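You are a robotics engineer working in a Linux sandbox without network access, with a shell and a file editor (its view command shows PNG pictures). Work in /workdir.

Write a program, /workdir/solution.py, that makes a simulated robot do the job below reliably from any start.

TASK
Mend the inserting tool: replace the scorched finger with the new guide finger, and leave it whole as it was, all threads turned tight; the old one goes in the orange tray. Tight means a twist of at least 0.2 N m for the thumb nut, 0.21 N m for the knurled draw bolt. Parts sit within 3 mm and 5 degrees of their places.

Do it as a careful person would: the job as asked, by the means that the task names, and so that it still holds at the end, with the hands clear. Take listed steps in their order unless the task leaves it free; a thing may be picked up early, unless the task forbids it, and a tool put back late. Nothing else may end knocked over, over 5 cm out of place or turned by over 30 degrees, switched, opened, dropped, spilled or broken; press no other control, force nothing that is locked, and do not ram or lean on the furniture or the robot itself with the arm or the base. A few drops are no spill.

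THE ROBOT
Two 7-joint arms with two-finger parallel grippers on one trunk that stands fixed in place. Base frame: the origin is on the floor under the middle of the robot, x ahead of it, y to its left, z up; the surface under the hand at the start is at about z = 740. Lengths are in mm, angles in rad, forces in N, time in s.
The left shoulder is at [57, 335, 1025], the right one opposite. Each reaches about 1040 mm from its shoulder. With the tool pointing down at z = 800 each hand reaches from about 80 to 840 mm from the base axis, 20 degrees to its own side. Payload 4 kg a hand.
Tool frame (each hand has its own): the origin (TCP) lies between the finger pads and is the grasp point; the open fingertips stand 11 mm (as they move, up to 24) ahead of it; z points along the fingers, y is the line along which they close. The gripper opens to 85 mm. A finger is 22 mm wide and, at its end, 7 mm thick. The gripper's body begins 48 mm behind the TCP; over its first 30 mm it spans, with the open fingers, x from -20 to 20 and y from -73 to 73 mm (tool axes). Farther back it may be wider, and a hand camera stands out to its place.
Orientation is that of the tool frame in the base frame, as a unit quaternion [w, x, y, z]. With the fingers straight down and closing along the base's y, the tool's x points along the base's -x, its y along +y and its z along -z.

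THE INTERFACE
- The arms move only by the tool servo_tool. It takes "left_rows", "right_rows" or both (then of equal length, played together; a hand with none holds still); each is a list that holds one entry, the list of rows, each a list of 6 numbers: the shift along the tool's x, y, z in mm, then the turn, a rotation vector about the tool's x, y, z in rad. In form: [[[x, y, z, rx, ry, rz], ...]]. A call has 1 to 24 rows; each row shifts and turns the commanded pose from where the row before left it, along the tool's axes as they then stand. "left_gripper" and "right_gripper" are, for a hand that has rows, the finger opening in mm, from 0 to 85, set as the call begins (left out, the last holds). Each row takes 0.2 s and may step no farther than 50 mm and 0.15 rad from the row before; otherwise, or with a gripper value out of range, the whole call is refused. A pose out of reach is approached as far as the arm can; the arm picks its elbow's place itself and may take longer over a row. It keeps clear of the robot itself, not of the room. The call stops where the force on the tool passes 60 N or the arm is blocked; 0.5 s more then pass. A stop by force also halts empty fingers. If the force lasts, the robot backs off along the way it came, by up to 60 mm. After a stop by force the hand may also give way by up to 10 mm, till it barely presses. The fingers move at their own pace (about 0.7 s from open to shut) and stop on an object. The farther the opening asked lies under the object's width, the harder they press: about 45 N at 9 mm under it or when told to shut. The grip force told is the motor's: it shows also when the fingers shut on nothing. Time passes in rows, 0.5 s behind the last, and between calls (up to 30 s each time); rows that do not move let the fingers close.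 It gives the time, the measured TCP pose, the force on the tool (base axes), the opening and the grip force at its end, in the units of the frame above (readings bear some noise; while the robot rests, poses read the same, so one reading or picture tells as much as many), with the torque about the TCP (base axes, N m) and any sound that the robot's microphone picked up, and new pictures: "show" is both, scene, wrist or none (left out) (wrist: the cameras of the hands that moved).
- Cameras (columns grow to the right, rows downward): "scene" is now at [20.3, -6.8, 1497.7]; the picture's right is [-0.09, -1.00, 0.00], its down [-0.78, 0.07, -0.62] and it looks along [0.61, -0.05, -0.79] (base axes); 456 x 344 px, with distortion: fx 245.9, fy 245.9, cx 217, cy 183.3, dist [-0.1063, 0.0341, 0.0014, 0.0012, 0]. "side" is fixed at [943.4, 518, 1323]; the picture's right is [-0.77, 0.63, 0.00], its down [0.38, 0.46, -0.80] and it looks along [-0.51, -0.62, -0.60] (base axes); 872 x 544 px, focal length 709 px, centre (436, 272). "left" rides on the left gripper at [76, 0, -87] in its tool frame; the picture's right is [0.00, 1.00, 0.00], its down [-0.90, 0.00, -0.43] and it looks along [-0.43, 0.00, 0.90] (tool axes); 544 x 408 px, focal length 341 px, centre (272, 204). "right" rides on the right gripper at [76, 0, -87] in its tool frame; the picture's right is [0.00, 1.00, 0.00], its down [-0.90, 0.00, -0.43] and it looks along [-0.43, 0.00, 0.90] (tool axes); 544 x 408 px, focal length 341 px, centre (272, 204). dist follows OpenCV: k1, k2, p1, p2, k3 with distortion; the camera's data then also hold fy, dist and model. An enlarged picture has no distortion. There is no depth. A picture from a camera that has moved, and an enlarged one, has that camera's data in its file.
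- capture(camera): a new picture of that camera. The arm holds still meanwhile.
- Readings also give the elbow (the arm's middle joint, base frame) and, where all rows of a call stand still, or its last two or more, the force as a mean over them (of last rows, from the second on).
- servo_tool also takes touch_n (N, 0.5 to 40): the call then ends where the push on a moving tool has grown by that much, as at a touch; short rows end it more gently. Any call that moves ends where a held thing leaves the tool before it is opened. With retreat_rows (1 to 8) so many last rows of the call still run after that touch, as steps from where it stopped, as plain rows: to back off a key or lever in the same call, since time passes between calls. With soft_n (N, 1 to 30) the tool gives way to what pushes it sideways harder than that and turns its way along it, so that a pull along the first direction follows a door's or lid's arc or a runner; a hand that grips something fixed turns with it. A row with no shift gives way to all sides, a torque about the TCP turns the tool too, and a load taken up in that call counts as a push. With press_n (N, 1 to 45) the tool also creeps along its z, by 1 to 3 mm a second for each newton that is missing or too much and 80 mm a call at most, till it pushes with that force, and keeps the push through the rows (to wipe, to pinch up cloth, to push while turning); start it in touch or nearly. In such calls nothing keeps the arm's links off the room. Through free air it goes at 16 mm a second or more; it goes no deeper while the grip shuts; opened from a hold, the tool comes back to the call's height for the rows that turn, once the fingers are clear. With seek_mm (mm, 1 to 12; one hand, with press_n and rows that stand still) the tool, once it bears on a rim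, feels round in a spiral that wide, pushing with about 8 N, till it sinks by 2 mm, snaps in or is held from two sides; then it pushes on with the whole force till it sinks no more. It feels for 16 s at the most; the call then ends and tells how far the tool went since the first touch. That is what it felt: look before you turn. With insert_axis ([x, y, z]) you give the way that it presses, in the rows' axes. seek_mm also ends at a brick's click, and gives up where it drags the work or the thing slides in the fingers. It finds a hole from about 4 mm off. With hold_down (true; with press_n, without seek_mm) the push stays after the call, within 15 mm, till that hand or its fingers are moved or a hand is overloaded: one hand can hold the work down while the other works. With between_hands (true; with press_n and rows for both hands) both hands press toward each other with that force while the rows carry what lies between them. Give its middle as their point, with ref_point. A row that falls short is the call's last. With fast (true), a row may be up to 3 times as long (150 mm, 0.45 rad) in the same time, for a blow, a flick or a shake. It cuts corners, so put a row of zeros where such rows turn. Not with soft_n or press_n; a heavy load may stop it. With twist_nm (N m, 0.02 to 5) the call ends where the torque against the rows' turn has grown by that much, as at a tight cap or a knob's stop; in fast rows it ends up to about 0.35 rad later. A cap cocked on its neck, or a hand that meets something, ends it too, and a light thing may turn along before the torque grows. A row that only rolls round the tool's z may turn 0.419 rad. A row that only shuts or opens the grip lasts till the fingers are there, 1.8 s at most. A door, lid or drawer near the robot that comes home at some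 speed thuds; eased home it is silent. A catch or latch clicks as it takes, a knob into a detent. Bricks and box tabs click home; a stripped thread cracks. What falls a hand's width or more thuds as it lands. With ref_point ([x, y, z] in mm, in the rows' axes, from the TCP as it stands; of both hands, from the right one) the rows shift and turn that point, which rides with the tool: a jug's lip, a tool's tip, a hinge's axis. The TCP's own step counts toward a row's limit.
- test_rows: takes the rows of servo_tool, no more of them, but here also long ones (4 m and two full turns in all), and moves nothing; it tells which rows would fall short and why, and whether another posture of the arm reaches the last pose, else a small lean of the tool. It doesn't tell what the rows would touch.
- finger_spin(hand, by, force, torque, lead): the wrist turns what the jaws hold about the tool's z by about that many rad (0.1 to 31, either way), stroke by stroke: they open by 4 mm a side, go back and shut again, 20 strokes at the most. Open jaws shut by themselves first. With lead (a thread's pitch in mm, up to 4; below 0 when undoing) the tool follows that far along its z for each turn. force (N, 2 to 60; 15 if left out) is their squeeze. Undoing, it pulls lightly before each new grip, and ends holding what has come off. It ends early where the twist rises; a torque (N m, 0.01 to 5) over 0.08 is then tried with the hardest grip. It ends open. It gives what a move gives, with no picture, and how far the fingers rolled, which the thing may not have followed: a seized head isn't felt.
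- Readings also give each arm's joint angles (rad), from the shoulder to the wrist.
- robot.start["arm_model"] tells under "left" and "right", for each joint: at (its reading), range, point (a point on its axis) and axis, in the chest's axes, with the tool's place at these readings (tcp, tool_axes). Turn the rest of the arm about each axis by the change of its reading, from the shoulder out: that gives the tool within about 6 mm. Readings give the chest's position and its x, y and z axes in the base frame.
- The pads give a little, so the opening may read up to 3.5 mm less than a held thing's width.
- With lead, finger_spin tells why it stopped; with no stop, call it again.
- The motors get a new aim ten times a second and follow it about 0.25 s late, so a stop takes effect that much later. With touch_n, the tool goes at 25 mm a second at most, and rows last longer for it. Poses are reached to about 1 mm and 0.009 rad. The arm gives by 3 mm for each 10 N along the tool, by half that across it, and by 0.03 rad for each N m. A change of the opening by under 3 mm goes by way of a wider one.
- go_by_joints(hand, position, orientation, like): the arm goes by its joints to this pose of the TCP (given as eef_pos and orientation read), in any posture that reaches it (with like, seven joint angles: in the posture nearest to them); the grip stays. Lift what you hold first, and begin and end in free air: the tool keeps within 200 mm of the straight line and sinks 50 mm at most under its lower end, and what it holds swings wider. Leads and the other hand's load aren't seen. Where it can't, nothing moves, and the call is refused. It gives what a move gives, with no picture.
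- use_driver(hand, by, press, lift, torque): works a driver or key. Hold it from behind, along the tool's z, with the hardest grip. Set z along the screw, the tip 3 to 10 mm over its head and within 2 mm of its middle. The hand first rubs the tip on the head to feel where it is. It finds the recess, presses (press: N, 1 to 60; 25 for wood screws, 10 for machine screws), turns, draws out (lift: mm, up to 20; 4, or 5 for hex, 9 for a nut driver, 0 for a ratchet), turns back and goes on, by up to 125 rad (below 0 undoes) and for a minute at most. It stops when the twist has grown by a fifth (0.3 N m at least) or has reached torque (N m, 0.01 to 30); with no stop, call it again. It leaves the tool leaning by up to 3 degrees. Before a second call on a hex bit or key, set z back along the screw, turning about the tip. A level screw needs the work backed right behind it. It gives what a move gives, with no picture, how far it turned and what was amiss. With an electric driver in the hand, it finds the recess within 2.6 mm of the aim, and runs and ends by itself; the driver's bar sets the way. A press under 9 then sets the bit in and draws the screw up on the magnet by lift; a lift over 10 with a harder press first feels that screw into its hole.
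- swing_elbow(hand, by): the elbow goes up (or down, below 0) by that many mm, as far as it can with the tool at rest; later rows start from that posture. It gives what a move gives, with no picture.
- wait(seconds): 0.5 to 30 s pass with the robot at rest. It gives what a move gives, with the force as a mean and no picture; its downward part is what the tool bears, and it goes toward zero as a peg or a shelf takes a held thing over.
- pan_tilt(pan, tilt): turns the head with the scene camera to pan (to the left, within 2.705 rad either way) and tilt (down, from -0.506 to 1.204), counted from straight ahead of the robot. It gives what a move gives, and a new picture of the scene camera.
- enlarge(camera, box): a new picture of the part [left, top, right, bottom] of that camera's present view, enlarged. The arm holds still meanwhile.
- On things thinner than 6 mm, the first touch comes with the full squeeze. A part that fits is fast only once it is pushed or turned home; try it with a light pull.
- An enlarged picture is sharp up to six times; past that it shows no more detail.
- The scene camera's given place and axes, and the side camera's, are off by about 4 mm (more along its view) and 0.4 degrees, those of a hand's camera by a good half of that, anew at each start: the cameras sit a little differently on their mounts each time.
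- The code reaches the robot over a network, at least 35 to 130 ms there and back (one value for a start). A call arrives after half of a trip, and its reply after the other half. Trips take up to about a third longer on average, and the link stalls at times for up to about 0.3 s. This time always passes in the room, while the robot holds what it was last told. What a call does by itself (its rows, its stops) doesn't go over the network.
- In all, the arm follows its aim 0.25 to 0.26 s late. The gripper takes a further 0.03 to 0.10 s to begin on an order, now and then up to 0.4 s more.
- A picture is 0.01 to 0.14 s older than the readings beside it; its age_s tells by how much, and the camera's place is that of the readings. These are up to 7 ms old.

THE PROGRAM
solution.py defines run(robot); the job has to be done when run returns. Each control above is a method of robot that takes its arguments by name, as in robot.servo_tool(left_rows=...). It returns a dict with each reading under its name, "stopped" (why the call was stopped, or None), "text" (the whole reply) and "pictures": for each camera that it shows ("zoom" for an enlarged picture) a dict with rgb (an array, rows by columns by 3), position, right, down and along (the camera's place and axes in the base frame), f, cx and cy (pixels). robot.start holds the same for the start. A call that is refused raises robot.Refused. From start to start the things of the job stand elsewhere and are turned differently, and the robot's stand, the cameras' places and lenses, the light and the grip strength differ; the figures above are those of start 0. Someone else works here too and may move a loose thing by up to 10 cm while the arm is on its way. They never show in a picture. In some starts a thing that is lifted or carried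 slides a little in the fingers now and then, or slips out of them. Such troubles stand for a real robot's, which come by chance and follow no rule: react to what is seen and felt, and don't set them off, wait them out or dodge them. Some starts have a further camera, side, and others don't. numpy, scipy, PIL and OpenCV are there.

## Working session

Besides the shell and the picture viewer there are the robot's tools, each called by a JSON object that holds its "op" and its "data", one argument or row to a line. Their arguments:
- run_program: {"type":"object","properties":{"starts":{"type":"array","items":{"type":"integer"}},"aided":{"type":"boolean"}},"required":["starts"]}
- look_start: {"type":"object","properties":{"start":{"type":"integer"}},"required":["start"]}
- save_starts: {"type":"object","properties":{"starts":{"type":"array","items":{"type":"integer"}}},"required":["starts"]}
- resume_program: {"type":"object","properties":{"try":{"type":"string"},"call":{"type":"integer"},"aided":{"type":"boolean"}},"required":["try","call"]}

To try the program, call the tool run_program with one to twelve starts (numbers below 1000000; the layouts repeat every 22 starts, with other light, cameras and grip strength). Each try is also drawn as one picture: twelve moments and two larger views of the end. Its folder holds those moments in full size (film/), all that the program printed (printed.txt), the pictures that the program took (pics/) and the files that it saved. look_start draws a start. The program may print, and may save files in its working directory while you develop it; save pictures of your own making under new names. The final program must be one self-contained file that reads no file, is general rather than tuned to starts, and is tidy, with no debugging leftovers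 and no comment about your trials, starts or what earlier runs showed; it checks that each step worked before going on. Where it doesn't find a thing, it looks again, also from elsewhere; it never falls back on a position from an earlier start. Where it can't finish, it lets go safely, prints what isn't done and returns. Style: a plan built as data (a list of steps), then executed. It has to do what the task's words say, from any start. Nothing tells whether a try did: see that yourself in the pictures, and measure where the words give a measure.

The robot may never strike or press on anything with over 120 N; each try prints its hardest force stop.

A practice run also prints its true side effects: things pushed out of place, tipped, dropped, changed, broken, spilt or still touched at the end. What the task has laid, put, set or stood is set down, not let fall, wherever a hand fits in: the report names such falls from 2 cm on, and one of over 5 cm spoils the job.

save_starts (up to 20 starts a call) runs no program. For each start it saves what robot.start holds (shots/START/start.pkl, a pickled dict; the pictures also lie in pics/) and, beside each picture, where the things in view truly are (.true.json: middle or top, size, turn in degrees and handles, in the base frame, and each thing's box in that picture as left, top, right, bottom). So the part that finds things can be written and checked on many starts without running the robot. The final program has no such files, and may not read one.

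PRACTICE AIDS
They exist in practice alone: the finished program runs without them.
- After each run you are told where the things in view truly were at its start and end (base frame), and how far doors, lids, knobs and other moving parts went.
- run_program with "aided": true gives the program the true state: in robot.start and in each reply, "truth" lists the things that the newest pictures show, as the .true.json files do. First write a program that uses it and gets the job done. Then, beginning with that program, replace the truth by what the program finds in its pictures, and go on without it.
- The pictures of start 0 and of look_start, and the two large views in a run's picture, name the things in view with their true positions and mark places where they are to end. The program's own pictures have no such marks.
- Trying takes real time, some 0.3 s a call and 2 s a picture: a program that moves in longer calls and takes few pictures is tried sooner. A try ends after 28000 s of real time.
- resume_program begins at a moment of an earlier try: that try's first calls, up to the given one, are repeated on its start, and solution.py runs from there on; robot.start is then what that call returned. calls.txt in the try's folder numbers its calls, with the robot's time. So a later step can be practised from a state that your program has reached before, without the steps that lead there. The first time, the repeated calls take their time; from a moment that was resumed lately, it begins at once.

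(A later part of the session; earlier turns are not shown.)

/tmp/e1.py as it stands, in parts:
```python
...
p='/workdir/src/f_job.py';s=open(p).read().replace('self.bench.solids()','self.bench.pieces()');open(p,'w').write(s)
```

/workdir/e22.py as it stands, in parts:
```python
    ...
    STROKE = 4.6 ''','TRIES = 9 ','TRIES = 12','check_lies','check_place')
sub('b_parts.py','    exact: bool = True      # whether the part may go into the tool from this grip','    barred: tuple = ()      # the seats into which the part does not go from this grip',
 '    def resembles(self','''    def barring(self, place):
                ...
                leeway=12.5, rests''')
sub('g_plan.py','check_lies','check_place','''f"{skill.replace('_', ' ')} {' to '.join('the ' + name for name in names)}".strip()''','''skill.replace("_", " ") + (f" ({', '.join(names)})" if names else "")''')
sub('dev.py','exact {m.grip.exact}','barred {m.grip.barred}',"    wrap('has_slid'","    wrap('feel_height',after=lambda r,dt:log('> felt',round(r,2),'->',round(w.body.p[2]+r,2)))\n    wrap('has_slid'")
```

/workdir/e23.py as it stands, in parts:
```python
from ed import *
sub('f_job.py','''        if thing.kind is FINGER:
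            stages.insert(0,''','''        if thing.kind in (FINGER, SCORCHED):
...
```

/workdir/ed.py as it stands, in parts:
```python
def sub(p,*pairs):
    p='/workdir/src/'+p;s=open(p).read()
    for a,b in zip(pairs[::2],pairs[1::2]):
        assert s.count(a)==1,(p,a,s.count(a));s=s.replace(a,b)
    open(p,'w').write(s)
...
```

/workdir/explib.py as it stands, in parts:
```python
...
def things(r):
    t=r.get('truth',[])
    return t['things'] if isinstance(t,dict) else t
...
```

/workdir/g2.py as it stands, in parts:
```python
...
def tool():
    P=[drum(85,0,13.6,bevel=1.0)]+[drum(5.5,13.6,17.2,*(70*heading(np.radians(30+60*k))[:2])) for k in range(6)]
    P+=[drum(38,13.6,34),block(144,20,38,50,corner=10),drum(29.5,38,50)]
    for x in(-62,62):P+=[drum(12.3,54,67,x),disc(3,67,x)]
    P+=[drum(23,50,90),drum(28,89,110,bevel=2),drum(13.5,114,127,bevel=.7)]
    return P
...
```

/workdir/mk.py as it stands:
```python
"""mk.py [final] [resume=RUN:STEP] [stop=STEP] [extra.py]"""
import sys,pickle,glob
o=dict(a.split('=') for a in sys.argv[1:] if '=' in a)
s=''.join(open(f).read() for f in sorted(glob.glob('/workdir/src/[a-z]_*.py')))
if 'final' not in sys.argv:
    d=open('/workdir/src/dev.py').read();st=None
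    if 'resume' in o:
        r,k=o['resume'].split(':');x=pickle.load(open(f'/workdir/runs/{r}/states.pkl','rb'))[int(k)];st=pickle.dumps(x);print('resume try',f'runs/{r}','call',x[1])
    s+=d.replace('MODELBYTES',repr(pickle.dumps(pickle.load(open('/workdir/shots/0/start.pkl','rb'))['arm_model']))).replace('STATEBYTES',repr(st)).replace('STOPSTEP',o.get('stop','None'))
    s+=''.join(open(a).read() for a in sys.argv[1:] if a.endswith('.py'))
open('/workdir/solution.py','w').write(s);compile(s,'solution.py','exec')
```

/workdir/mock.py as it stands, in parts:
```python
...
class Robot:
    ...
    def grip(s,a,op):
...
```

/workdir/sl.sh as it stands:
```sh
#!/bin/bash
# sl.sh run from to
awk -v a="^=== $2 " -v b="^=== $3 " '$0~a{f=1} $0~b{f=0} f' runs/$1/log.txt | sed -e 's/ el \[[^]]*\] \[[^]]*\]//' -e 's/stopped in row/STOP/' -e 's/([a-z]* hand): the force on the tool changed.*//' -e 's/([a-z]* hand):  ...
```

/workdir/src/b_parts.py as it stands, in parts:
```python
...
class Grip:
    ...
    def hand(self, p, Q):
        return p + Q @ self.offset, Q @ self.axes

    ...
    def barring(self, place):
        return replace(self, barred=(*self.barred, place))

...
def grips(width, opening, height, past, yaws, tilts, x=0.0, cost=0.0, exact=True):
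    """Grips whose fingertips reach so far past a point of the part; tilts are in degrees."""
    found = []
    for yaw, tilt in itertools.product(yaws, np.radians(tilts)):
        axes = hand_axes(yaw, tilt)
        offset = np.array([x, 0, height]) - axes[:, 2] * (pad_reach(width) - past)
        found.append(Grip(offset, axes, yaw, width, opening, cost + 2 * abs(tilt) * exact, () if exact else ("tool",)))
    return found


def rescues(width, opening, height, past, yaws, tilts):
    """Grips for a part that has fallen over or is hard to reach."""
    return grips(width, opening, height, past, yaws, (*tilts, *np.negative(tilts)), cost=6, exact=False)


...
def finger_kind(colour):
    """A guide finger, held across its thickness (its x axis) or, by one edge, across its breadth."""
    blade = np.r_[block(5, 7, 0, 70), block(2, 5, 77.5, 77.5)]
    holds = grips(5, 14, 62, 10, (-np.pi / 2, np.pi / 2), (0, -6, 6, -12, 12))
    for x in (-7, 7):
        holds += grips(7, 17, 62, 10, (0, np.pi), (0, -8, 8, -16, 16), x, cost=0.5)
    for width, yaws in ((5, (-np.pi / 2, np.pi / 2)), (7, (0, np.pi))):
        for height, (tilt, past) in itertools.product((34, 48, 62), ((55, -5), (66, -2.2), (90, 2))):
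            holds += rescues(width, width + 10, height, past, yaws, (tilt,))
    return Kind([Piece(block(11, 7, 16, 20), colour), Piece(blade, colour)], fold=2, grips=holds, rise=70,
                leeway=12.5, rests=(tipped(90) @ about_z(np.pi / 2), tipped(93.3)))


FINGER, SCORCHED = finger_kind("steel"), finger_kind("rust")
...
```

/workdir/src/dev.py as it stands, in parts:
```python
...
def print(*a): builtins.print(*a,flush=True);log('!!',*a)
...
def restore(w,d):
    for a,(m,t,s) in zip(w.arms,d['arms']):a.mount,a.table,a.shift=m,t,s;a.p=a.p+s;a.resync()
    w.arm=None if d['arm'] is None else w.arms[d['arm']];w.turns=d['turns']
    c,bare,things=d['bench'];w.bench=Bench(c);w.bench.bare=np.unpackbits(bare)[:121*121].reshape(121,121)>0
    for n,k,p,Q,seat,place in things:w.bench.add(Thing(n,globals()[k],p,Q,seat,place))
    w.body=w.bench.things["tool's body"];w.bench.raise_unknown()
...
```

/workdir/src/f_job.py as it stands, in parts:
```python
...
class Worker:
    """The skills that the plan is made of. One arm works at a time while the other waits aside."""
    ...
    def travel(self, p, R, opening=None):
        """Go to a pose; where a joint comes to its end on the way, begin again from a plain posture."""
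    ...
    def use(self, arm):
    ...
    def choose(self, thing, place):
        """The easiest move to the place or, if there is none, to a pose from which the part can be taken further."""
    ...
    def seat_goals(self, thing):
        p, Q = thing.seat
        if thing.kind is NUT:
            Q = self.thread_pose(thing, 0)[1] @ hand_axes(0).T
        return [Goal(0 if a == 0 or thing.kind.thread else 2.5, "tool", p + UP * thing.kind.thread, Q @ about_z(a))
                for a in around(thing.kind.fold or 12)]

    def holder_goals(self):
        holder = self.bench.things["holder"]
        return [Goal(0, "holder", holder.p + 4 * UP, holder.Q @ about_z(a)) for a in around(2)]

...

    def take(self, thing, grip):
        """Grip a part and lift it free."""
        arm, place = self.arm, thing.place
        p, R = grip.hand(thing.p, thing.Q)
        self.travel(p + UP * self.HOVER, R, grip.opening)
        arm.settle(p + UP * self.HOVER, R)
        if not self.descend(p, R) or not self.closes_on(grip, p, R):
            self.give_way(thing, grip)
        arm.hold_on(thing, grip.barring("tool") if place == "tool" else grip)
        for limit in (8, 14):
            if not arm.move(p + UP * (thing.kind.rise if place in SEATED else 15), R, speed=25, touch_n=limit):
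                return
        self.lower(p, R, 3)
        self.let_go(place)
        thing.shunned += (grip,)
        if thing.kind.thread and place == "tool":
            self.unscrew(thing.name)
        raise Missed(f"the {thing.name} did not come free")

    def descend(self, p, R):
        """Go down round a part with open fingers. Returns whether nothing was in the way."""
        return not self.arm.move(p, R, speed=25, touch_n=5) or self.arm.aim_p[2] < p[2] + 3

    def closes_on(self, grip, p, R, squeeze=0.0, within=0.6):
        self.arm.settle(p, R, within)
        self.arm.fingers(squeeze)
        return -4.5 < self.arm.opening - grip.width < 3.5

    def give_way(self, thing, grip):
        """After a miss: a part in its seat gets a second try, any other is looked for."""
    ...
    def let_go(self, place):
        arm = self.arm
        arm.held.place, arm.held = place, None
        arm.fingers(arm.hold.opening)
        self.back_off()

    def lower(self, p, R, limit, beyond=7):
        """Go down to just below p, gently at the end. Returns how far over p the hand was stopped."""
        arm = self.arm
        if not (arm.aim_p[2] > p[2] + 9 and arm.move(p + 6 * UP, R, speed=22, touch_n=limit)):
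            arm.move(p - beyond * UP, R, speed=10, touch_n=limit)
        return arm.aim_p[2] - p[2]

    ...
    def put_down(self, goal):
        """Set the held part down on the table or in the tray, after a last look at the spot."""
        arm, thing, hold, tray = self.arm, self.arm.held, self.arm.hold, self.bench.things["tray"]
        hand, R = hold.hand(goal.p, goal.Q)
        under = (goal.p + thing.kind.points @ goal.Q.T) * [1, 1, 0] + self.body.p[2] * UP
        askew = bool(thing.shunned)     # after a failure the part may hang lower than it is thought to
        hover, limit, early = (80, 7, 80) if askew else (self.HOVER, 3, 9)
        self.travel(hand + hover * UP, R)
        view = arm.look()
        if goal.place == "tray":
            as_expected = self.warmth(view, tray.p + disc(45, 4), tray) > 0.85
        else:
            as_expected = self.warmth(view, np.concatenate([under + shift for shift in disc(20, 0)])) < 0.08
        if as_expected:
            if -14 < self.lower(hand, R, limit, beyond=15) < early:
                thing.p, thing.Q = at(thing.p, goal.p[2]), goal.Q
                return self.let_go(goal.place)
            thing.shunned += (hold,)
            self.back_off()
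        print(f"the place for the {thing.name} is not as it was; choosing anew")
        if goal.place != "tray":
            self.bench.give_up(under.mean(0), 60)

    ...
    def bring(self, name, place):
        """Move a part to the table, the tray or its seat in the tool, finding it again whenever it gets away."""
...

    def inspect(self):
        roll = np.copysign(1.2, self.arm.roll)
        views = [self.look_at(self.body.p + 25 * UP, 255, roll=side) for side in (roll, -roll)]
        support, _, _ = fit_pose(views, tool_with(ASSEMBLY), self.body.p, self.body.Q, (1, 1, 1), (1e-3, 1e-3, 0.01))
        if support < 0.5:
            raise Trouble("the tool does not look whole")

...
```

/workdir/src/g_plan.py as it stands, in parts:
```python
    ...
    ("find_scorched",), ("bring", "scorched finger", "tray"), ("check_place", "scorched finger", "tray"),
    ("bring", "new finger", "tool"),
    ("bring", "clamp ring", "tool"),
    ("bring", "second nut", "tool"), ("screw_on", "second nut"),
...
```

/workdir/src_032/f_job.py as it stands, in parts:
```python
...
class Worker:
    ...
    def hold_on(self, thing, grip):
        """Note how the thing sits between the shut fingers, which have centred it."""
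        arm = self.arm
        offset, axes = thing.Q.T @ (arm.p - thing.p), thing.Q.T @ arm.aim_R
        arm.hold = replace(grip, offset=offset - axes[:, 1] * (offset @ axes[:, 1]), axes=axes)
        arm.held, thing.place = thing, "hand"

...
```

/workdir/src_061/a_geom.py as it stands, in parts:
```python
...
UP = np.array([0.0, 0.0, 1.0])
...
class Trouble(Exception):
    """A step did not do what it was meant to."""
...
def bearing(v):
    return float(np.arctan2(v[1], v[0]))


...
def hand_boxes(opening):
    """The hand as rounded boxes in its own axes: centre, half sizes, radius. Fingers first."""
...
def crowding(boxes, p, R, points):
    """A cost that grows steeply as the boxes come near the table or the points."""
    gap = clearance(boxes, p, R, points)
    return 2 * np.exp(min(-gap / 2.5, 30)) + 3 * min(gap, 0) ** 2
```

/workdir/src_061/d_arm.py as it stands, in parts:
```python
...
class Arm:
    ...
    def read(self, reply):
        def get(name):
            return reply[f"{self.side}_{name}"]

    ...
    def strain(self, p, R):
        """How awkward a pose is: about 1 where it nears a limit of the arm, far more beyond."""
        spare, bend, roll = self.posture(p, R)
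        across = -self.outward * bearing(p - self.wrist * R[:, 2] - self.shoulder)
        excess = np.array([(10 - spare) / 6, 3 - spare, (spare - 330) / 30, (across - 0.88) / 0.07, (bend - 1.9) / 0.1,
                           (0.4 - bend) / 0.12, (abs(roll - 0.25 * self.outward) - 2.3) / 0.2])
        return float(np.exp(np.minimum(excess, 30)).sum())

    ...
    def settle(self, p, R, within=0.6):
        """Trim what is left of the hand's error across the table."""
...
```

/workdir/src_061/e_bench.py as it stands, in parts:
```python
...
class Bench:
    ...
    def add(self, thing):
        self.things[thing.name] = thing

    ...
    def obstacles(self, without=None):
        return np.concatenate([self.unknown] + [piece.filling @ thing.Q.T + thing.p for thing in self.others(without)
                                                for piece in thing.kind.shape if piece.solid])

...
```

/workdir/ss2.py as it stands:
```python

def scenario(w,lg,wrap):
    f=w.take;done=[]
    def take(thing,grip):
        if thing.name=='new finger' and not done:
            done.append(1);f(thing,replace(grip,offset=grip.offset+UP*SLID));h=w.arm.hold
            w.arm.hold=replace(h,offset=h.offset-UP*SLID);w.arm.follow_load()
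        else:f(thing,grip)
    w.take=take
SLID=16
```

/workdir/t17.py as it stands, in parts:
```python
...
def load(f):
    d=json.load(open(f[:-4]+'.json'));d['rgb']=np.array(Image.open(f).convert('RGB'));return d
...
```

```bash
cd /workdir && ./sl.sh 068_start104 14 15 220 | awk '/#37[2-9]/{f=1} f' | grep -v '^  File\|^    ' | head -120 | cut -c1-215
```

```text
  #372 [708.8] l rows=8 touch=12: [ 604.5 -113.8  888.8] lean [ 0.3 -0. ] y-135 F [ 0.4 -0.5 -0.8] T -0.01 op 7.6 45 j7 1.7
> choose new finger hand->lost left barred ('tool', 'holder') gripyaw 180 tilt 0 off [ 6.8  0.1 75.8] to [453.5  14.8 740.7] yaw -105 tilt 55 posture [12.9  1.6  1.6] [259.    0.8  -0.6] 0.2s gaps 20.0 7.8
  #373 [714.5] l rows=24: [493.4  39.8 873.3] lean [-10.2 -39.4] y29 F [-0.5  0.1 -0.3] T -0.02 op 7.0 45 j7 -0.1
  #374 [716.3] l rows=6: [469.   70.8 868.9] lean [-12.1 -45.4] y76 F [-0.1  0.7 -0.7] T -0.01 op 7.0 44 j7 -0.5
  #375 capture left None
> load new finger TRUE-belief [ -2.1 -10.2 -10.2] at [460.0, 35.0, 832.0] yaw -104.0 (belief -104) tilt 51 (belief 55)
> lower TRUE-belief [ -2.1 -10.2 -10.2] at [460.0, 35.0, 832.0] yaw -104.0 (belief -104) tilt 51 (belief 55)
  #376 [720.3] l rows=17 touch=7: [468.6  70.9 795.9] lean [-12.1 -45.5] y75 F [0.5 0.  1.7] T 0.05 op 7.0 45 j7 -0.4
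  #377 [723.1] l rows=11 touch=7: [467.9  69.9 775.5] lean [-12.  -45.4] y75 F [0.5 0.7 1.4] T 0.02 op 7.0 45 j7 -0.4
> height -14.9
  #378 [724.3] l rows=3: [468.7  70.  809.5] lean [-12.1 -45.2] y75 F [-0.2  0.5  0.2] T -0.01 op 7.0 44 j7 -0.4
!! the place for the new finger is not as it was; choosing anew
> choose new finger hand->lost left barred ('tool', 'holder') gripyaw 180 tilt 0 off [ 6.8  0.1 75.8] to [319.3 -57.1 740.7] yaw -134 tilt 55 posture [259.6   0.9  -0.7] [226.7   1.   -0.7] 0.1s gaps 20.0 7.8
  #379 [726.7] l rows=8: [359.6 -14.7 871.2] lean [-33.  -33.2] y46 F [0.6 0.2 0.2] T -0.01 op 7.0 44 j7 -0.6
  #380 capture left None
> load new finger TRUE-belief [-10.9 -11.6   2.6] at [330.0, -45.0, 847.0] yaw -133.0 (belief -134) tilt 76 (belief 55)
> lower TRUE-belief [-10.9 -11.6   2.6] at [330.0, -45.0, 847.0] yaw -133.0 (belief -134) tilt 76 (belief 55)
  #381 [730.7] l rows=17 touch=7: [359.8 -14.9 795.7] lean [-33.  -33.3] y46 F [ 1.   0.3 -0.2] T 0.01 op 7.0 44 j7 -0.4
  #382 [733.5] l rows=11 touch=7: [360.6 -14.1 775. ] lean [-32.8 -33.5] y46 F [0.5 0.2 1.9] T 0.01 op 7.0 44 j7 -0.4
> height -15.0
  #383 [734.8] l rows=3: [361.  -14.5 807.9] lean [-32.7 -33.3] y46 F [-0.7 -0.3 -0.2] T -0.02 op 7.0 44 j7 -0.5
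!! the place for the new finger is not as it was; choosing anew
> choose new finger hand->lost left barred ('tool', 'holder') gripyaw 180 tilt 0 off [ 6.8  0.1 75.8] to [573.7  54.8 740.7] yaw -104 tilt 55 posture [228.5   1.   -0.7] [141.1   1.1  -0.9] 0.2s gaps 20.0 7.8
  #384 [738.3] l rows=13: [588.4 112.5 868.2] lean [-11.6 -45.4] y76 F [ 0.   0.  -0.7] T 0.01 op 7.0 44 j7 -0.8
  #385 capture left None
> load new finger TRUE-belief [ -3.8 -15.9   2.6] at [578.0, 71.0, 844.0] yaw -104.0 (belief -104) tilt 77 (belief 55)
> lower TRUE-belief [ -3.8 -15.9   2.6] at [578.0, 71.0, 844.0] yaw -104.0 (belief -104) tilt 77 (belief 55)
  #386 [742.5] l rows=17 touch=7: [587.6 111.  795.7] lean [-11.7 -45.4] y76 F [0.7 0.  0.4] T -0.02 op 7.0 45 j7 -0.7
  #387 [745.3] l rows=11 touch=7: [587.9 111.8 774.7] lean [-11.7 -45.4] y76 F [0.4 0.2 0.7] T -0.02 op 7.0 45 j7 -0.6
> height -15.0
  #388 [746.5] l rows=3: [588.5 111.5 807.6] lean [-11.7 -45.3] y76 F [-0.7 -1.2 -0.7] T 0.01 op 7.0 45 j7 -0.7
!! the place for the new finger is not as it was; choosing anew
> choose new finger hand->lost left barred ('tool', 'holder') gripyaw 180 tilt 0 off [ 6.8  0.1 75.8] to [650.2 175.  740.7] yaw -74 tilt 55 posture [141.5   1.1  -0.9] [206.3   0.8  -0.8] 0.2s gaps 20.0 7.8
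  #389 [748.7] l rows=7: [635.3 231.4 868.6] lean [ 12.7 -45.2] y106 F [ 0.2  0.2 -1.2] T 0.01 op 7.0 45 j7 -0.7
  #390 capture left None
> load new finger TRUE-belief [  4.6 -15.9   3.2] at [647.0, 190.0, 845.0] yaw -74.0 (belief -74) tilt 77 (belief 55)
> lower TRUE-belief [  4.6 -15.9   3.2] at [647.0, 190.0, 845.0] yaw -74.0 (belief -74) tilt 77 (belief 55)
  #391 [752.9] l rows=17 touch=7: [634.4 230.7 795.4] lean [ 12.5 -45.2] y106 F [ 0.4 -0.2 -0.2] T 0.02 op 7.0 45 j7 -0.6
  #392 [755.7] l rows=11 touch=7: [634.9 231.5 774.6] lean [ 12.5 -45.2] y106 F [-0.1 -0.7 -0.2] T -0.02 op 7.0 45 j7 -0.6
> height -15.0
  #393 [756.9] l rows=3: [633.8 231.1 808. ] lean [ 12.6 -45.2] y106 F [ 0.8  0.2 -0.3] T -0.03 op 7.0 45 j7 -0.6
!! the place for the new finger is not as it was; choosing anew
> choose new finger hand->lost left barred ('tool', 'holder') gripyaw 180 tilt 0 off [ 6.8  0.1 75.8] to [499.4 142.8 740.7] yaw -134 tilt 55 posture [207.5   0.8  -0.8] [74.6  1.7 -0.7] 0.2s gaps 20.0 7.8
  #394 [757.9] l rows=1: [634.5 230.3 822.5] lean [ 12.6 -45.2] y106 F [ 1.1  0.  -0.9] T 0.01 op 7.0 44 j7 -0.6
  #395 [760.3] l rows=9: [541.1 184.6 868.7] lean [-32.7 -33.5] y46 F [ 0.1  1.1 -1.3] T -0.01 op 7.0 44 j7 -0.6
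  #396 capture left None
> load new finger TRUE-belief [-11.6 -11.7   3.1] at [511.0, 154.0, 845.0] yaw -134.0 (belief -134) tilt 77 (belief 55)
> lower TRUE-belief [-11.6 -11.7   3.1] at [511.0, 154.0, 845.0] yaw -134.0 (belief -134) tilt 77 (belief 55)
  #397 [764.4] l rows=17 touch=7: [539.5 183.1 796.5] lean [-32.7 -33.6] y46 F [-0.2 -0.3  0. ] T -0.02 op 7.0 45 j7 -0.5
  #398 [767.1] l rows=11 touch=7: [539.6 183.4 774.7] lean [-32.7 -33.6] y46 F [0.7 0.4 0.1] T 0.01 op 7.0 45 j7 -0.5
> height -15.0
  #399 [768.3] l rows=3: [540.1 184.6 810.7] lean [-32.6 -33.6] y46 F [-0.2  0.1  0.1] T 0.0 op 7.0 44 j7 -0.5
!! the place for the new finger is not as it was; choosing anew
> choose new finger hand->lost left barred ('tool', 'holder') gripyaw 180 tilt 0 off [ 6.8  0.1 75.8] to [783.5 428.5 740.7] yaw 46 tilt 55 posture [77.2  1.7 -0.8] [209.    1.1   0.7] 0.2s gaps 20.0 7.8
  #400 [769.8] l rows=1: [539.5 184.5 825.3] lean [-32.6 -33.6] y46 F [ 0.   0.7 -0.8] T -0.01 op 7.0 44 j7 -0.5
  #401 [775.2] l rows=24: [714.4 357.4 863.5] lean [25. 26.] y-102 F [-0.1 -0.1 -0.6] T 0.0 op 7.0 45 j7 1.2
  #402 [776.8] l rows=5: [743.3 386.8 868.4] lean [32.6 33.8] y-134 F [ 0.7 -0.5 -0.5] T 0.01 op 7.0 44 j7 1.2
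  #403 capture left None
> load new finger TRUE-belief [11.2 12.2  2.4] at [773.0, 418.0, 844.0] yaw 46.0 (belief 46) tilt 77 (belief 55)
> lower TRUE-belief [11.2 12.2  2.4] at [773.0, 418.0, 844.0] yaw 46.0 (belief 46) tilt 77 (belief 55)
  #404 [781.0] l rows=17 touch=7: [743.2 385.8 794.6] lean [32.6 33.7] y-134 F [-0.3  0.1  0.4] T 0.0 op 7.0 45 j7 1.0
  #405 [783.8] l rows=11 touch=7: [744.1 385.7 775.3] lean [32.6 33.8] y-134 F [0.  0.3 0.3] T -0.02 op 7.0 45 j7 1.0
> height -14.9
  #406 [784.9] l rows=3: [742.4 385.9 810.9] lean [32.5 33.8] y-134 F [0.3 0.1 0.2] T 0.0 op 7.0 44 j7 1.1
!! the place for the new finger is not as it was; choosing anew
> choose new finger hand->lost left barred ('tool', 'holder') gripyaw 180 tilt 0 off [ 6.8  0.1 75.8] to [ 499.7 -177.5  740.7] yaw 47 tilt 55 posture [211.7   1.1   0.8] [17.8  1.6  2. ] 0.2s gaps 20.0 15.0
  #407 [787.7] l rows=5: [742.9 386.4 914.1] lean [32.6 33.7] y-134 F [-1.4 -0.4  0.1] T 0.0 op 7.0 45 j7 1.3
  #408 [793.3] l rows=24: [ 545.1 -128.6  914.5] lean [-32.  -34.3] y-134 F [ 0.8  0.6 -0.4] T -0.02 op 7.0 45 j7 1.8
  #409 [794.7] l rows=4: [ 545.1 -128.6  858.3] lean [-32.1 -34.2] y-134 F [-0.5 -0.8  0.1] T -0.01 op 7.0 44 j7 1.9
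  #410 capture left None
> load new finger TRUE-belief [ -2.7  -3.5 -15.5] at [519.0, -157.0, 827.0] yaw 47.0 (belief 47) tilt 36 (belief 55)
> lower TRUE-belief [ -2.7  -3.5 -15.5] at [519.0, -157.0, 827.0] yaw 47.0 (belief 47) tilt 36 (belief 55)
  #411 [798.8] l rows=17 touch=7: [ 545.9 -129.9  784.3] lean [-32.2 -34.2] y-133 F [1.7 1.2 1.5] T -0.01 op 7.0 44 j7 2.0
  #412 [801.5] l rows=11 touch=7: [ 544.5 -129.7  763.1] lean [-32.2 -34.3] y-134 F [-0.6 -0.5  1.6] T -0.02 op 7.0 45 j7 2.0
> height -15.1
  #413 [802.7] l rows=3: [ 545.4 -130.5  798. ] lean [-32.4 -33.7] y-134 F [-0.1 -1.2 -0.2] T 0.01 op 7.0 44 j7 2.0
!! the place for the new finger is not as it was; choosing anew
> choose new finger hand->lost left barred ('tool', 'holder') gripyaw 180 tilt 0 off [ 6.8  0.1 75.8] to [732.  -45.6 740.7] yaw 16 tilt 55 posture [16.9  1.6  2. ] [138.5   1.1   0.9] 0.2s gaps 20.0 7.8
  #414 [804.3] l rows=2: [ 545.5 -129.4  842.2] lean [-32.3 -33.8] y-134 F [ 0.   0.2 -0.2] T 0.03 op 7.0 45 j7 1.9
  #415 [808.1] l rows=16: [676.2 -61.8 868.1] lean [45.  12.9] y-164 F [ 0.7 -0.3  0.2] T 0.01 op 7.0 44 j7 1.5
  #416 capture left None
> load new finger TRUE-belief [  2.4   0.6 -15.3] at [704.0, -54.0, 826.0] yaw 16.0 (belief 16) tilt 32 (belief 55)
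> lower TRUE-belief [  2.4   0.6 -15.3] at [704.0, -54.0, 826.0] yaw 16.0 (belief 16) tilt 32 (belief 55)
  #417 [811.8] l rows=17 touch=7: [676.6 -61.8 814.2] lean [45.2 12.9] y-164 F [-0.2 -0.1 -0.4] T -0.02 op 7.0 44 j7 1.4 STOP 15 
> height 24.4
  #418 [812.8] l rows=1 gripp=17.0: [676.1 -61.9 815. ] lean [44.9 13.1] y-164 F [-0.1 -0.1 -0.1] T -0.02 op 16.9 0 j7 1.4
  #419 [814.0] l rows=3: [677.1 -62.  848.8] lean [44.9 13.1] y-164 F [ 0.7  1.  -0.8] T -0.02 op 16.9 0 j7 1.5
> released new finger TRUE-belief [ -9.2  -2.3 -19. ] at [693.0, -57.0, 744.0] yaw -164.0 (belief 16) tilt 93 (belief 55)
  #420 [817.1] l rows=12 gripp=85.0: [687.8   0.6 908.4] lean [  1.7 -21.8] y-124 F [0.4 0.1 0.9] T -0.02 op 85.3 0 j7 1.9
  #421 capture left None
> sighting 0.09 [686.5 -27.3 755.8] tilt 90 (match 0.50)
> sighting 0.63 [656.  -66.4 742.2] tilt 90 (match 0.89)
> sighting 0.31 [ 769.9 -155.9  745.3] tilt 93 (match 0.58)
> sighting 0.05 [674.   68.4 742.2] tilt 90 (match 0.32)
> sighting 0.08 [646.7  89.8 742.2] tilt 90 (match 0.31)
> study new finger [693.5 -56.6 742.2] tilt 90
  #422 [821.6] l rows=5 gripp=85.0: [684.4 -34.5 867.4] lean [ 5.9 -3.3] y-100 F [ 0.   0.4 -1. ] T 0.01 op 85.3 0 j7 1.3
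  #423 capture left None
  #424 [826.6] l rows=17 gripp=85.0: [667.3 -53.6 866.2] lean [ 5.3 -3.2] y20 F [ 0.5  0.  -0.3] T 0.0 op 85.3 0 j7 -0.8
  #425 capture left None
> from_two_sides 0.69 [729.6 -45.6 745.2] tilt 93 
> located new finger table [729.6 -45.6 745.2] TRUE-belief [ 0.6 -1.   1. ] at [693.0, -57.0, 744.0] yaw -164.0 (belief 16) tilt 93 (belief 93) 10s
> choose new finger table->lost left barred ('tool',) gripyaw 0 tilt 66 off [-24.4   0.   44.9] to [659.3 302.9 740.7] yaw 46 tilt 55 posture [86.9  1.   1.6] [155.2   0.9  -1.3] 15.8s gaps 0.2 17.5
  #426 [845.1] l rows=4 gripp=85.0: [666.8 -49.8 867. ] lean [ 4.6 -2.6] y0 F [-0.7  0.4  0.4] T 0.03 op 85.3 0 j7 -0.4
  #427 capture left None
> sighting 0.76 [729.5 -45.4 745.2] tilt 93 (match 0.83)
> located new finger table [729.5 -45.4 745.2] TRUE-belief [ 0.7 -1.2  1. ] at [693.0, -57.0, 744.0] yaw -164.0 (belief 16) tilt 93 (belief 93) 8s
> choose new finger table->lost left barred ('tool',) gripyaw 0 tilt 66 off [-24.4   0.   44.9] to [659.3 302.9 740.7] yaw 46 tilt 55 posture [87.1  1.   1.6] [155.2   0.9  -1.3] 15.2s gaps 0.2 17.5
  #428 capture side None
> take new finger table TRUE-belief [ 0.7 -1.2  1. ] at [693.0, -57.0, 744.0] yaw -164.0 (belief 16) tilt 93 (belief 93)
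  #429 [865.8] l rows=23 gripp=17.0: [684.4 -57.4 803.1] lean [25.5  7.2] y-164 F [-0.9 -0.6  0.2] T 0.01 op 16.6 0 j7 1.9
  #430 [866.8] l rows=2: [685.8 -57.4 802. ] lean [25.4  7.2] y-164 F [ 0.1  0.5 -1.4] T 0.02 op 16.6 0 j7 1.9
  #431 [867.7] l rows=2: [685.3 -58.6 802. ] lean [25.4  7.2] y-164 F [-0.4 -0.1 -0.9] T 0.01 op 16.6 0 j7 1.9
  #432 [869.9] l rows=8 touch=5: [684.5 -57.8 766.6] lean [25.4  7.2] y-164 F [ 0.9 -0.1  0.3] T 0.02 op 16.6 0 j7 1.9
  #433 [870.9] l rows=1 gripp=0.0: [684.7 -58.  767.3] lean [25.2  7.2] y-164 F [ 0.3 -0.1  0.5] T 0.0 op 6.7 44 j7 1.9
  #434 [872.2] l rows=4 touch=8: [685.1 -58.3 781.8] lean [25.2  7.2] y-164 F [ 0.2 -0.3 -0.9] T -0.01 op 6.7 44 j7 1.9
> taken new finger TRUE-belief [0.4 0.1 1.5] at [693.0, -56.0, 759.0] yaw -180.0 (belief 17) tilt 93 (belief 93)
> choose new finger hand->lost left barred ('tool',) gripyaw 0 tilt 66 off [-24.7   0.1  45.2] to [651.2 -63.7 740.7] yaw 17 tilt 55 posture [85.3  1.   1.7] [44.6  1.2 -1.1] 4.7s gaps 15.0 20.0
  #435 [878.2] l rows=1: [683.5 -57.1 796. ] lean [25.1  7.2] y-164 F [-1.2 -0.3 -2.3] T -0.03 op 6.7 44 j7 1.9
  #436 [883.5] l rows=24: [672.5 -58.  866.6] lean [10.3  3.2] y17 F [ 0.5 -0.6  0. ] T 0.01 op 6.7 45 j7 -0.8
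```

```bash
cd /workdir && cat t16.py
```

```text
import sys,pickle,glob,importlib.util,os,numpy as np
os.makedirs('/tmp/w',exist_ok=True);os.chdir('/tmp/w')
sp=importlib.util.spec_from_file_location('sol','/workdir/solution.py');S=importlib.util.module_from_spec(sp);sys.modules['sol']=S;sp.loader.exec_module(S)
from sol import *
from builtins import print
seen=set()
for f in sorted(glob.glob('/workdir/runs/0[2-9]*_start*/states.pkl'),reverse=True):
    L=int(f.split('start')[1].split('/')[0])%22
    d=pickle.load(open(f,'rb')).get(14)
    if L in seen or not d or not any(t[0]=='new finger' and t[5]=='holder' and t[4] is not None for t in d[2]['bench'][2]):continue
    seen.add(L)
    class R:start=pickle.load(open(f'/workdir/shots/{L}/start.pkl','rb'))
    w=Worker(R)
    try:restore(w,d[2])
    except Exception as e:print(L,e);continue
    th=w.bench.things['new finger'];out=[]
    for g in w.seat_goals(th):
        m=w.easiest(th,[replace(g,cost=0)])
        if not m:out.append('none');continue
        hp,Rr=m.grip.hand(m.goal.p,m.goal.Q);sp_,Ss=m.grip.hand(th.p,th.Q);ob=w.bench.obstacles(th)
        out.append(f"{m.arm.side[0]} y{np.degrees(m.grip.yaw):.0f} t{np.degrees(np.arccos(-m.grip.axes[2,2])):.0f} strain {m.arm.strain(sp_,Ss):.1f} {m.arm.strain(sp_+70*UP,Ss):.1f} {m.arm.strain(hp,Rr):.1f} {m.arm.strain(hp+70*UP,Rr):.1f} gap {clearance(hand_boxes(m.grip.opening),hp,Rr,ob):.1f}")
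    m=w.choose(th,'tool')
    print(L,'flip' if m.goal.Q[:,0]@th.seat[1][:,0]<0 else 'same',m.goal.place,out)
```

```bash
cd /workdir && python3 mk.py && cat > t18.py <<'E'
exec(open('/workdir/t16.py').read().split('seen=set()')[0])
seen=set()
for f in sorted(glob.glob('/workdir/runs/0[2-9]*_start*/states.pkl'),reverse=True):
    L=int(f.split('start')[1].split('/')[0])%22
    d=pickle.load(open(f,'rb')).get(14)
    if L in seen or not d or not any(t[0]=='new finger' and t[5]=='holder' and t[4] is not None for t in d[2]['bench'][2]):continue
    seen.add(L)
    class R:start=pickle.load(open(f'/workdir/shots/{L}/start.pkl','rb'))
    w=Worker(R)
    try:restore(w,d[2])
    except Exception as e:print(L,e);continue
    th=w.bench.things['new finger'];out=[];pts=w.bench.obstacles(th)
    for name,goals in(('holder',w.holder_goals()),('tool',w.seat_goals(th))):
      for width in (5,7):
        best=(999,)
        for g in FINGER.grips:
            if not g.barred or g.width!=width:continue
            for goal in goals:
                for arm in w.arms:
                    hp,Rr=g.hand(goal.p,goal.Q)
                    if Rr[2,2]>-0.3:continue
                    e=arm.strain(hp,Rr)+.5*arm.strain(hp+70*UP,Rr)
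                    if e>best[0]:continue
                    c=crowding(hand_boxes(g.opening),hp,Rr,pts)
                    best=min(best,(round(e+c,1),arm.side[0],round(np.degrees(np.arccos(-g.axes[2,2]))),round(c,1)))
        out.append(f'{name}{width} '+' '.join(map(str,best)).ljust(16))
    print(str(L).ljust(3),w.body.p[:2].round(),round(np.degrees(bearing(th.seat[1][:,0]))),*out)
E
python3 t18.py | sort -n
```

```text
0   [605. 101.] 150 holder5 2.1 r 55 0.0     holder7 0.0 r 55 0.0     tool5 43.6 l 55 43.3   tool7 40.8 r 55 0.2   
1   [555.  50.] 150 holder5 18.4 l 55 0.0    holder7 0.0 r 55 0.0     tool5 43.4 l 55 43.3   tool7 70.5 r 55 0.2   
2   [454. 650.] 150 holder5 995.4 l 55 0.0   holder7 0.1 l 55 0.0     tool5 248.9 l 55 43.3  tool7 0.3 l 55 0.2    
3   [455. 651.] 150 holder5 912.4 l 55 0.8   holder7 0.1 l 55 0.0     tool5 248.4 l 55 43.3  tool7 0.3 l 55 0.2    
4   [711.  67.] 105 holder5 1.0 l 55 0.1     holder7 9.3 r 55 0.0     tool5 43.5 l 55 43.3   tool7 0.3 l 55 0.2    
5   [710.  66.] 105 holder5 1.1 l 55 0.0     holder7 12.4 r 55 2.1    tool5 43.5 l 55 43.3   tool7 0.3 l 55 0.2    
6   [504. 100.] 150 holder5 26.9 r 55 0.0    holder7 0.1 r 55 0.0     tool5 43.4 l 55 43.3   tool7 338.3 r 55 0.2  
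7   [654.  49.] 150 holder5 1.1 r 55 0.0     holder7 0.0 l 55 0.0     tool5 44.1 l 55 43.3   tool7 6.5 l 55 0.2    
8   [606.  -1.] 150 holder5 9.0 r 55 0.0     holder7 0.1 l 55 0.0     tool5 43.4 l 55 43.3   tool7 12.2 l 55 0.2   
9   [711.  66.] 105 holder5 1.0 l 55 0.0     holder7 12.6 r 55 3.0    tool5 43.5 l 55 43.3   tool7 0.3 l 55 0.2    
10  [710.  68.] 105 holder5 1.0 l 55 0.0     holder7 9.0 r 55 0.0     tool5 43.5 l 55 43.3   tool7 0.3 l 55 0.2    
11  [711.  68.] 105 holder5 1.0 l 55 0.0     holder7 103.4 r 66 1.8   tool5 43.5 l 55 43.3   tool7 0.3 l 55 0.2    
12  [710.  68.] 105 holder5 1.0 l 55 0.0     holder7 9.2 r 55 0.0     tool5 43.5 l 55 43.3   tool7 0.3 l 55 0.2    
13  [506. 600.] 150 holder5 385.5 l 55 0.4   holder7 0.1 l 55 0.0     tool5 104.3 l 55 43.3  tool7 0.5 l 55 0.2    
14  [710.  66.] 105 holder5 1.1 l 55 0.0     holder7 10.2 r 55 0.1    tool5 43.5 l 55 43.3   tool7 0.3 l 55 0.2    
15  [454. 150.] 150 holder5 27.4 r 55 0.0    holder7 0.4 r 55 0.0     tool5 43.4 l 55 43.3   tool7 999             
16  [710.  68.] 105 holder5 1.1 l 55 0.0     holder7 86.0 r 55 75.8   tool5 43.5 l 55 43.3   tool7 0.3 l 55 0.2    
17  [455. 151.] 150 holder5 28.5 r 55 0.2    holder7 0.4 r 55 0.0     tool5 43.4 l 55 43.3   tool7 999             
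18  [711.  66.] 105 holder5 1.0 l 55 0.0     holder7 9.2 r 55 0.0     tool5 47.5 r 55 43.3   tool7 0.3 l 55 0.2    
19  [555.  51.] 150 holder5 17.7 l 55 0.0    holder7 0.0 r 55 0.0     tool5 43.4 l 55 43.3   tool7 71.5 r 55 0.2   
20  [704. 101.] 150 holder5 0.2 r 55 0.0     holder7 0.2 r 55 0.0     tool5 43.7 l 55 43.3   tool7 2.7 l 55 0.4    
21  [ 651. -405.] 60 holder5 1.6 r 55 0.0     holder7 11.7 r 55 2.1    tool5 48.2 r 55 43.3   tool7 999             
```

```bash
cd /workdir && cat > e24.py <<'E'
from ed import *
sub('b_parts.py','''def rescues(width, opening, height, past, yaws, tilts):''','''def rescues(width, opening, height, past, yaws, tilts, exact=False):''',
'''np.negative(tilts)), cost=6, exact=False)''','''np.negative(tilts)), cost=6, exact=exact)''',
'''past, yaws, (tilt,))''','''past, yaws, (tilt,), exact=True)''',
'''    """Grips whose fingertips reach so far past a point of the part; tilts are in degrees."""''',
'''    """Grips whose fingertips reach so far past a point of the part; tilts are in degrees.

    Only from an exact grip may the part go into the tool."""''')
sub('f_job.py','''    def take(self, thing, grip):
        """Grip a part and lift it free."""
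        arm, place = self.arm, thing.place
        p, R = grip.hand(thing.p, thing.Q)
        self.travel(p + UP * self.HOVER, R, grip.opening)
        arm.settle(p + UP * self.HOVER, R)
        if not self.descend(p, R) or not self.closes_on(grip, p, R):
            self.give_way(thing, grip)
        arm.hold_on(thing, grip.barring("tool") if place == "tool" else grip)
''','''    def grasp(self, thing, grip):
        p, R = grip.hand(thing.p, thing.Q)
        self.travel(p + UP * self.HOVER, R, grip.opening)
        self.arm.settle(p + UP * self.HOVER, R)
        if not self.descend(p, R) or not self.closes_on(grip, p, R):
            self.give_way(thing, grip)
        self.arm.hold_on(thing, grip.barring("tool") if thing.place == "tool" else grip)

    def take(self, thing, grip):
        """Grip a part and lift it free."""
        arm, place = self.arm, thing.place
        p, R = grip.hand(thing.p, thing.Q)
        self.grasp(thing, grip)
''',
'''            if -14 < self.lower(hand, R, limit, beyond=15) < early:
''','''            height = self.lower(hand, R, limit, beyond=15)
            swivels = thing.kind in (FINGER, SCORCHED)      # between the pads, too easily for the touch to be felt
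            if height < early and (height > -14 or swivels):
''',
'''    def inspect(self):''','''    def check_stands(self, name):
        """Feel that a part stands in its seat; if it does not, bring it again."""
        thing = self.bench.things[name]
        for _ in range(3):
            move = self.choose(thing, "tool")
            self.use(move.arm)
            try:
                self.grasp(thing, move.grip)
                return self.let_go("tool")
            except Missed as miss:
                print(f"{miss} in its seat")
                self.bring(name, "tool")
        raise Trouble(f"the {name} does not stay in its seat")

    def inspect(self):''')
sub('g_plan.py','''    ("bring", "new finger", "tool"),
''','''    ("bring", "new finger", "tool"), ("check_stands", "new finger"),
''')
E
python3 e24.py; awk 'length>120 {print FILENAME": "FNR}' src/[a-z]_*.py; python3 mk.py resume=053_start104:14 stop=17 ss2.py
```

```text
resume try runs/053_start104 call 255
```

{"op": "resume_program", "data": {
  "try": "runs/053_start104",
  "call": 255,
  "aided": true
}}

```text
start 104: the program ran to its end; ended at 809 s after 172 calls; force stops 0; side effects: none; picture: runs/069_start104/film.png
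truly, at the start (base frame, mm): guide finger middle [730.0, 62.0, 797.0], turned -15.0 degrees; guide finger middle [725.0, 81.0, 797.0], turned 45.0 degrees; guide finger middle [605.0, -124.0, 783.0], turned -135.0 degrees; guide finger middle [691.0, 72.0, 797.0], turned 165.0 degrees; clamp ring middle [711.0, 67.0, 784.0], turned -135.0 degrees; bronze stripper middle [711.0, 67.0, 814.0], turned -135.0 degrees; guide cap middle [711.0, 67.0, 839.0], turned -135.0 degrees; thumb nut middle [755.0, 111.0, 798.0], turned -135.0 degrees; thumb nut middle [667.0, 23.0, 799.0], turned -135.0 degrees; knurled draw bolt middle [711.0, 67.0, 818.0], turned -135.0 degrees; scorched finger middle [705.0, 86.0, 797.0], turned 105.0 degrees; orange tray top [435.0, -110.0, 744.0], turned -135.0 degrees; orange tray middle [435.0, -110.0, 755.0], turned -135.0 degrees
truly, at the end (base frame, mm): guide finger middle [716.0, 48.0, 797.0], turned -75.0 degrees; guide finger middle [730.0, 62.0, 797.0], turned -15.0 degrees; guide finger middle [725.0, 81.0, 797.0], turned 45.0 degrees; guide finger middle [705.0, 86.0, 797.0], turned 105.0 degrees; guide finger middle [691.0, 72.0, 797.0], turned 165.0 degrees; clamp ring middle [710.0, 67.0, 784.0], turned -135.0 degrees; bronze stripper middle [703.0, 244.0, 776.0], turned -135.0 degrees; guide cap middle [543.0, 6.0, 750.0], turned -135.0 degrees; thumb nut middle [741.0, 326.0, 748.0], turned 45.0 degrees; thumb nut middle [620.0, -34.0, 748.0], turned -14.0 degrees; knurled draw bolt middle [563.0, 146.0, 749.0], turned 135.0 degrees; scorched finger middle [435.0, -108.0, 748.0], turned 68.0 degrees; orange tray top [435.0, -110.0, 744.0], turned -135.0 degrees; inserting tool leaflet middle [925.0, -129.0, 873.0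], turned -134.0 degrees; orange tray middle [435.0, -110.0, 755.0], turned -135.0 degrees
the new finger does not go in; gripping it anew
the new finger does not go in; gripping it anew
done 809.4 427 {'draw bolt': 28, 'first nut': 41, 'second nut': 41}
```

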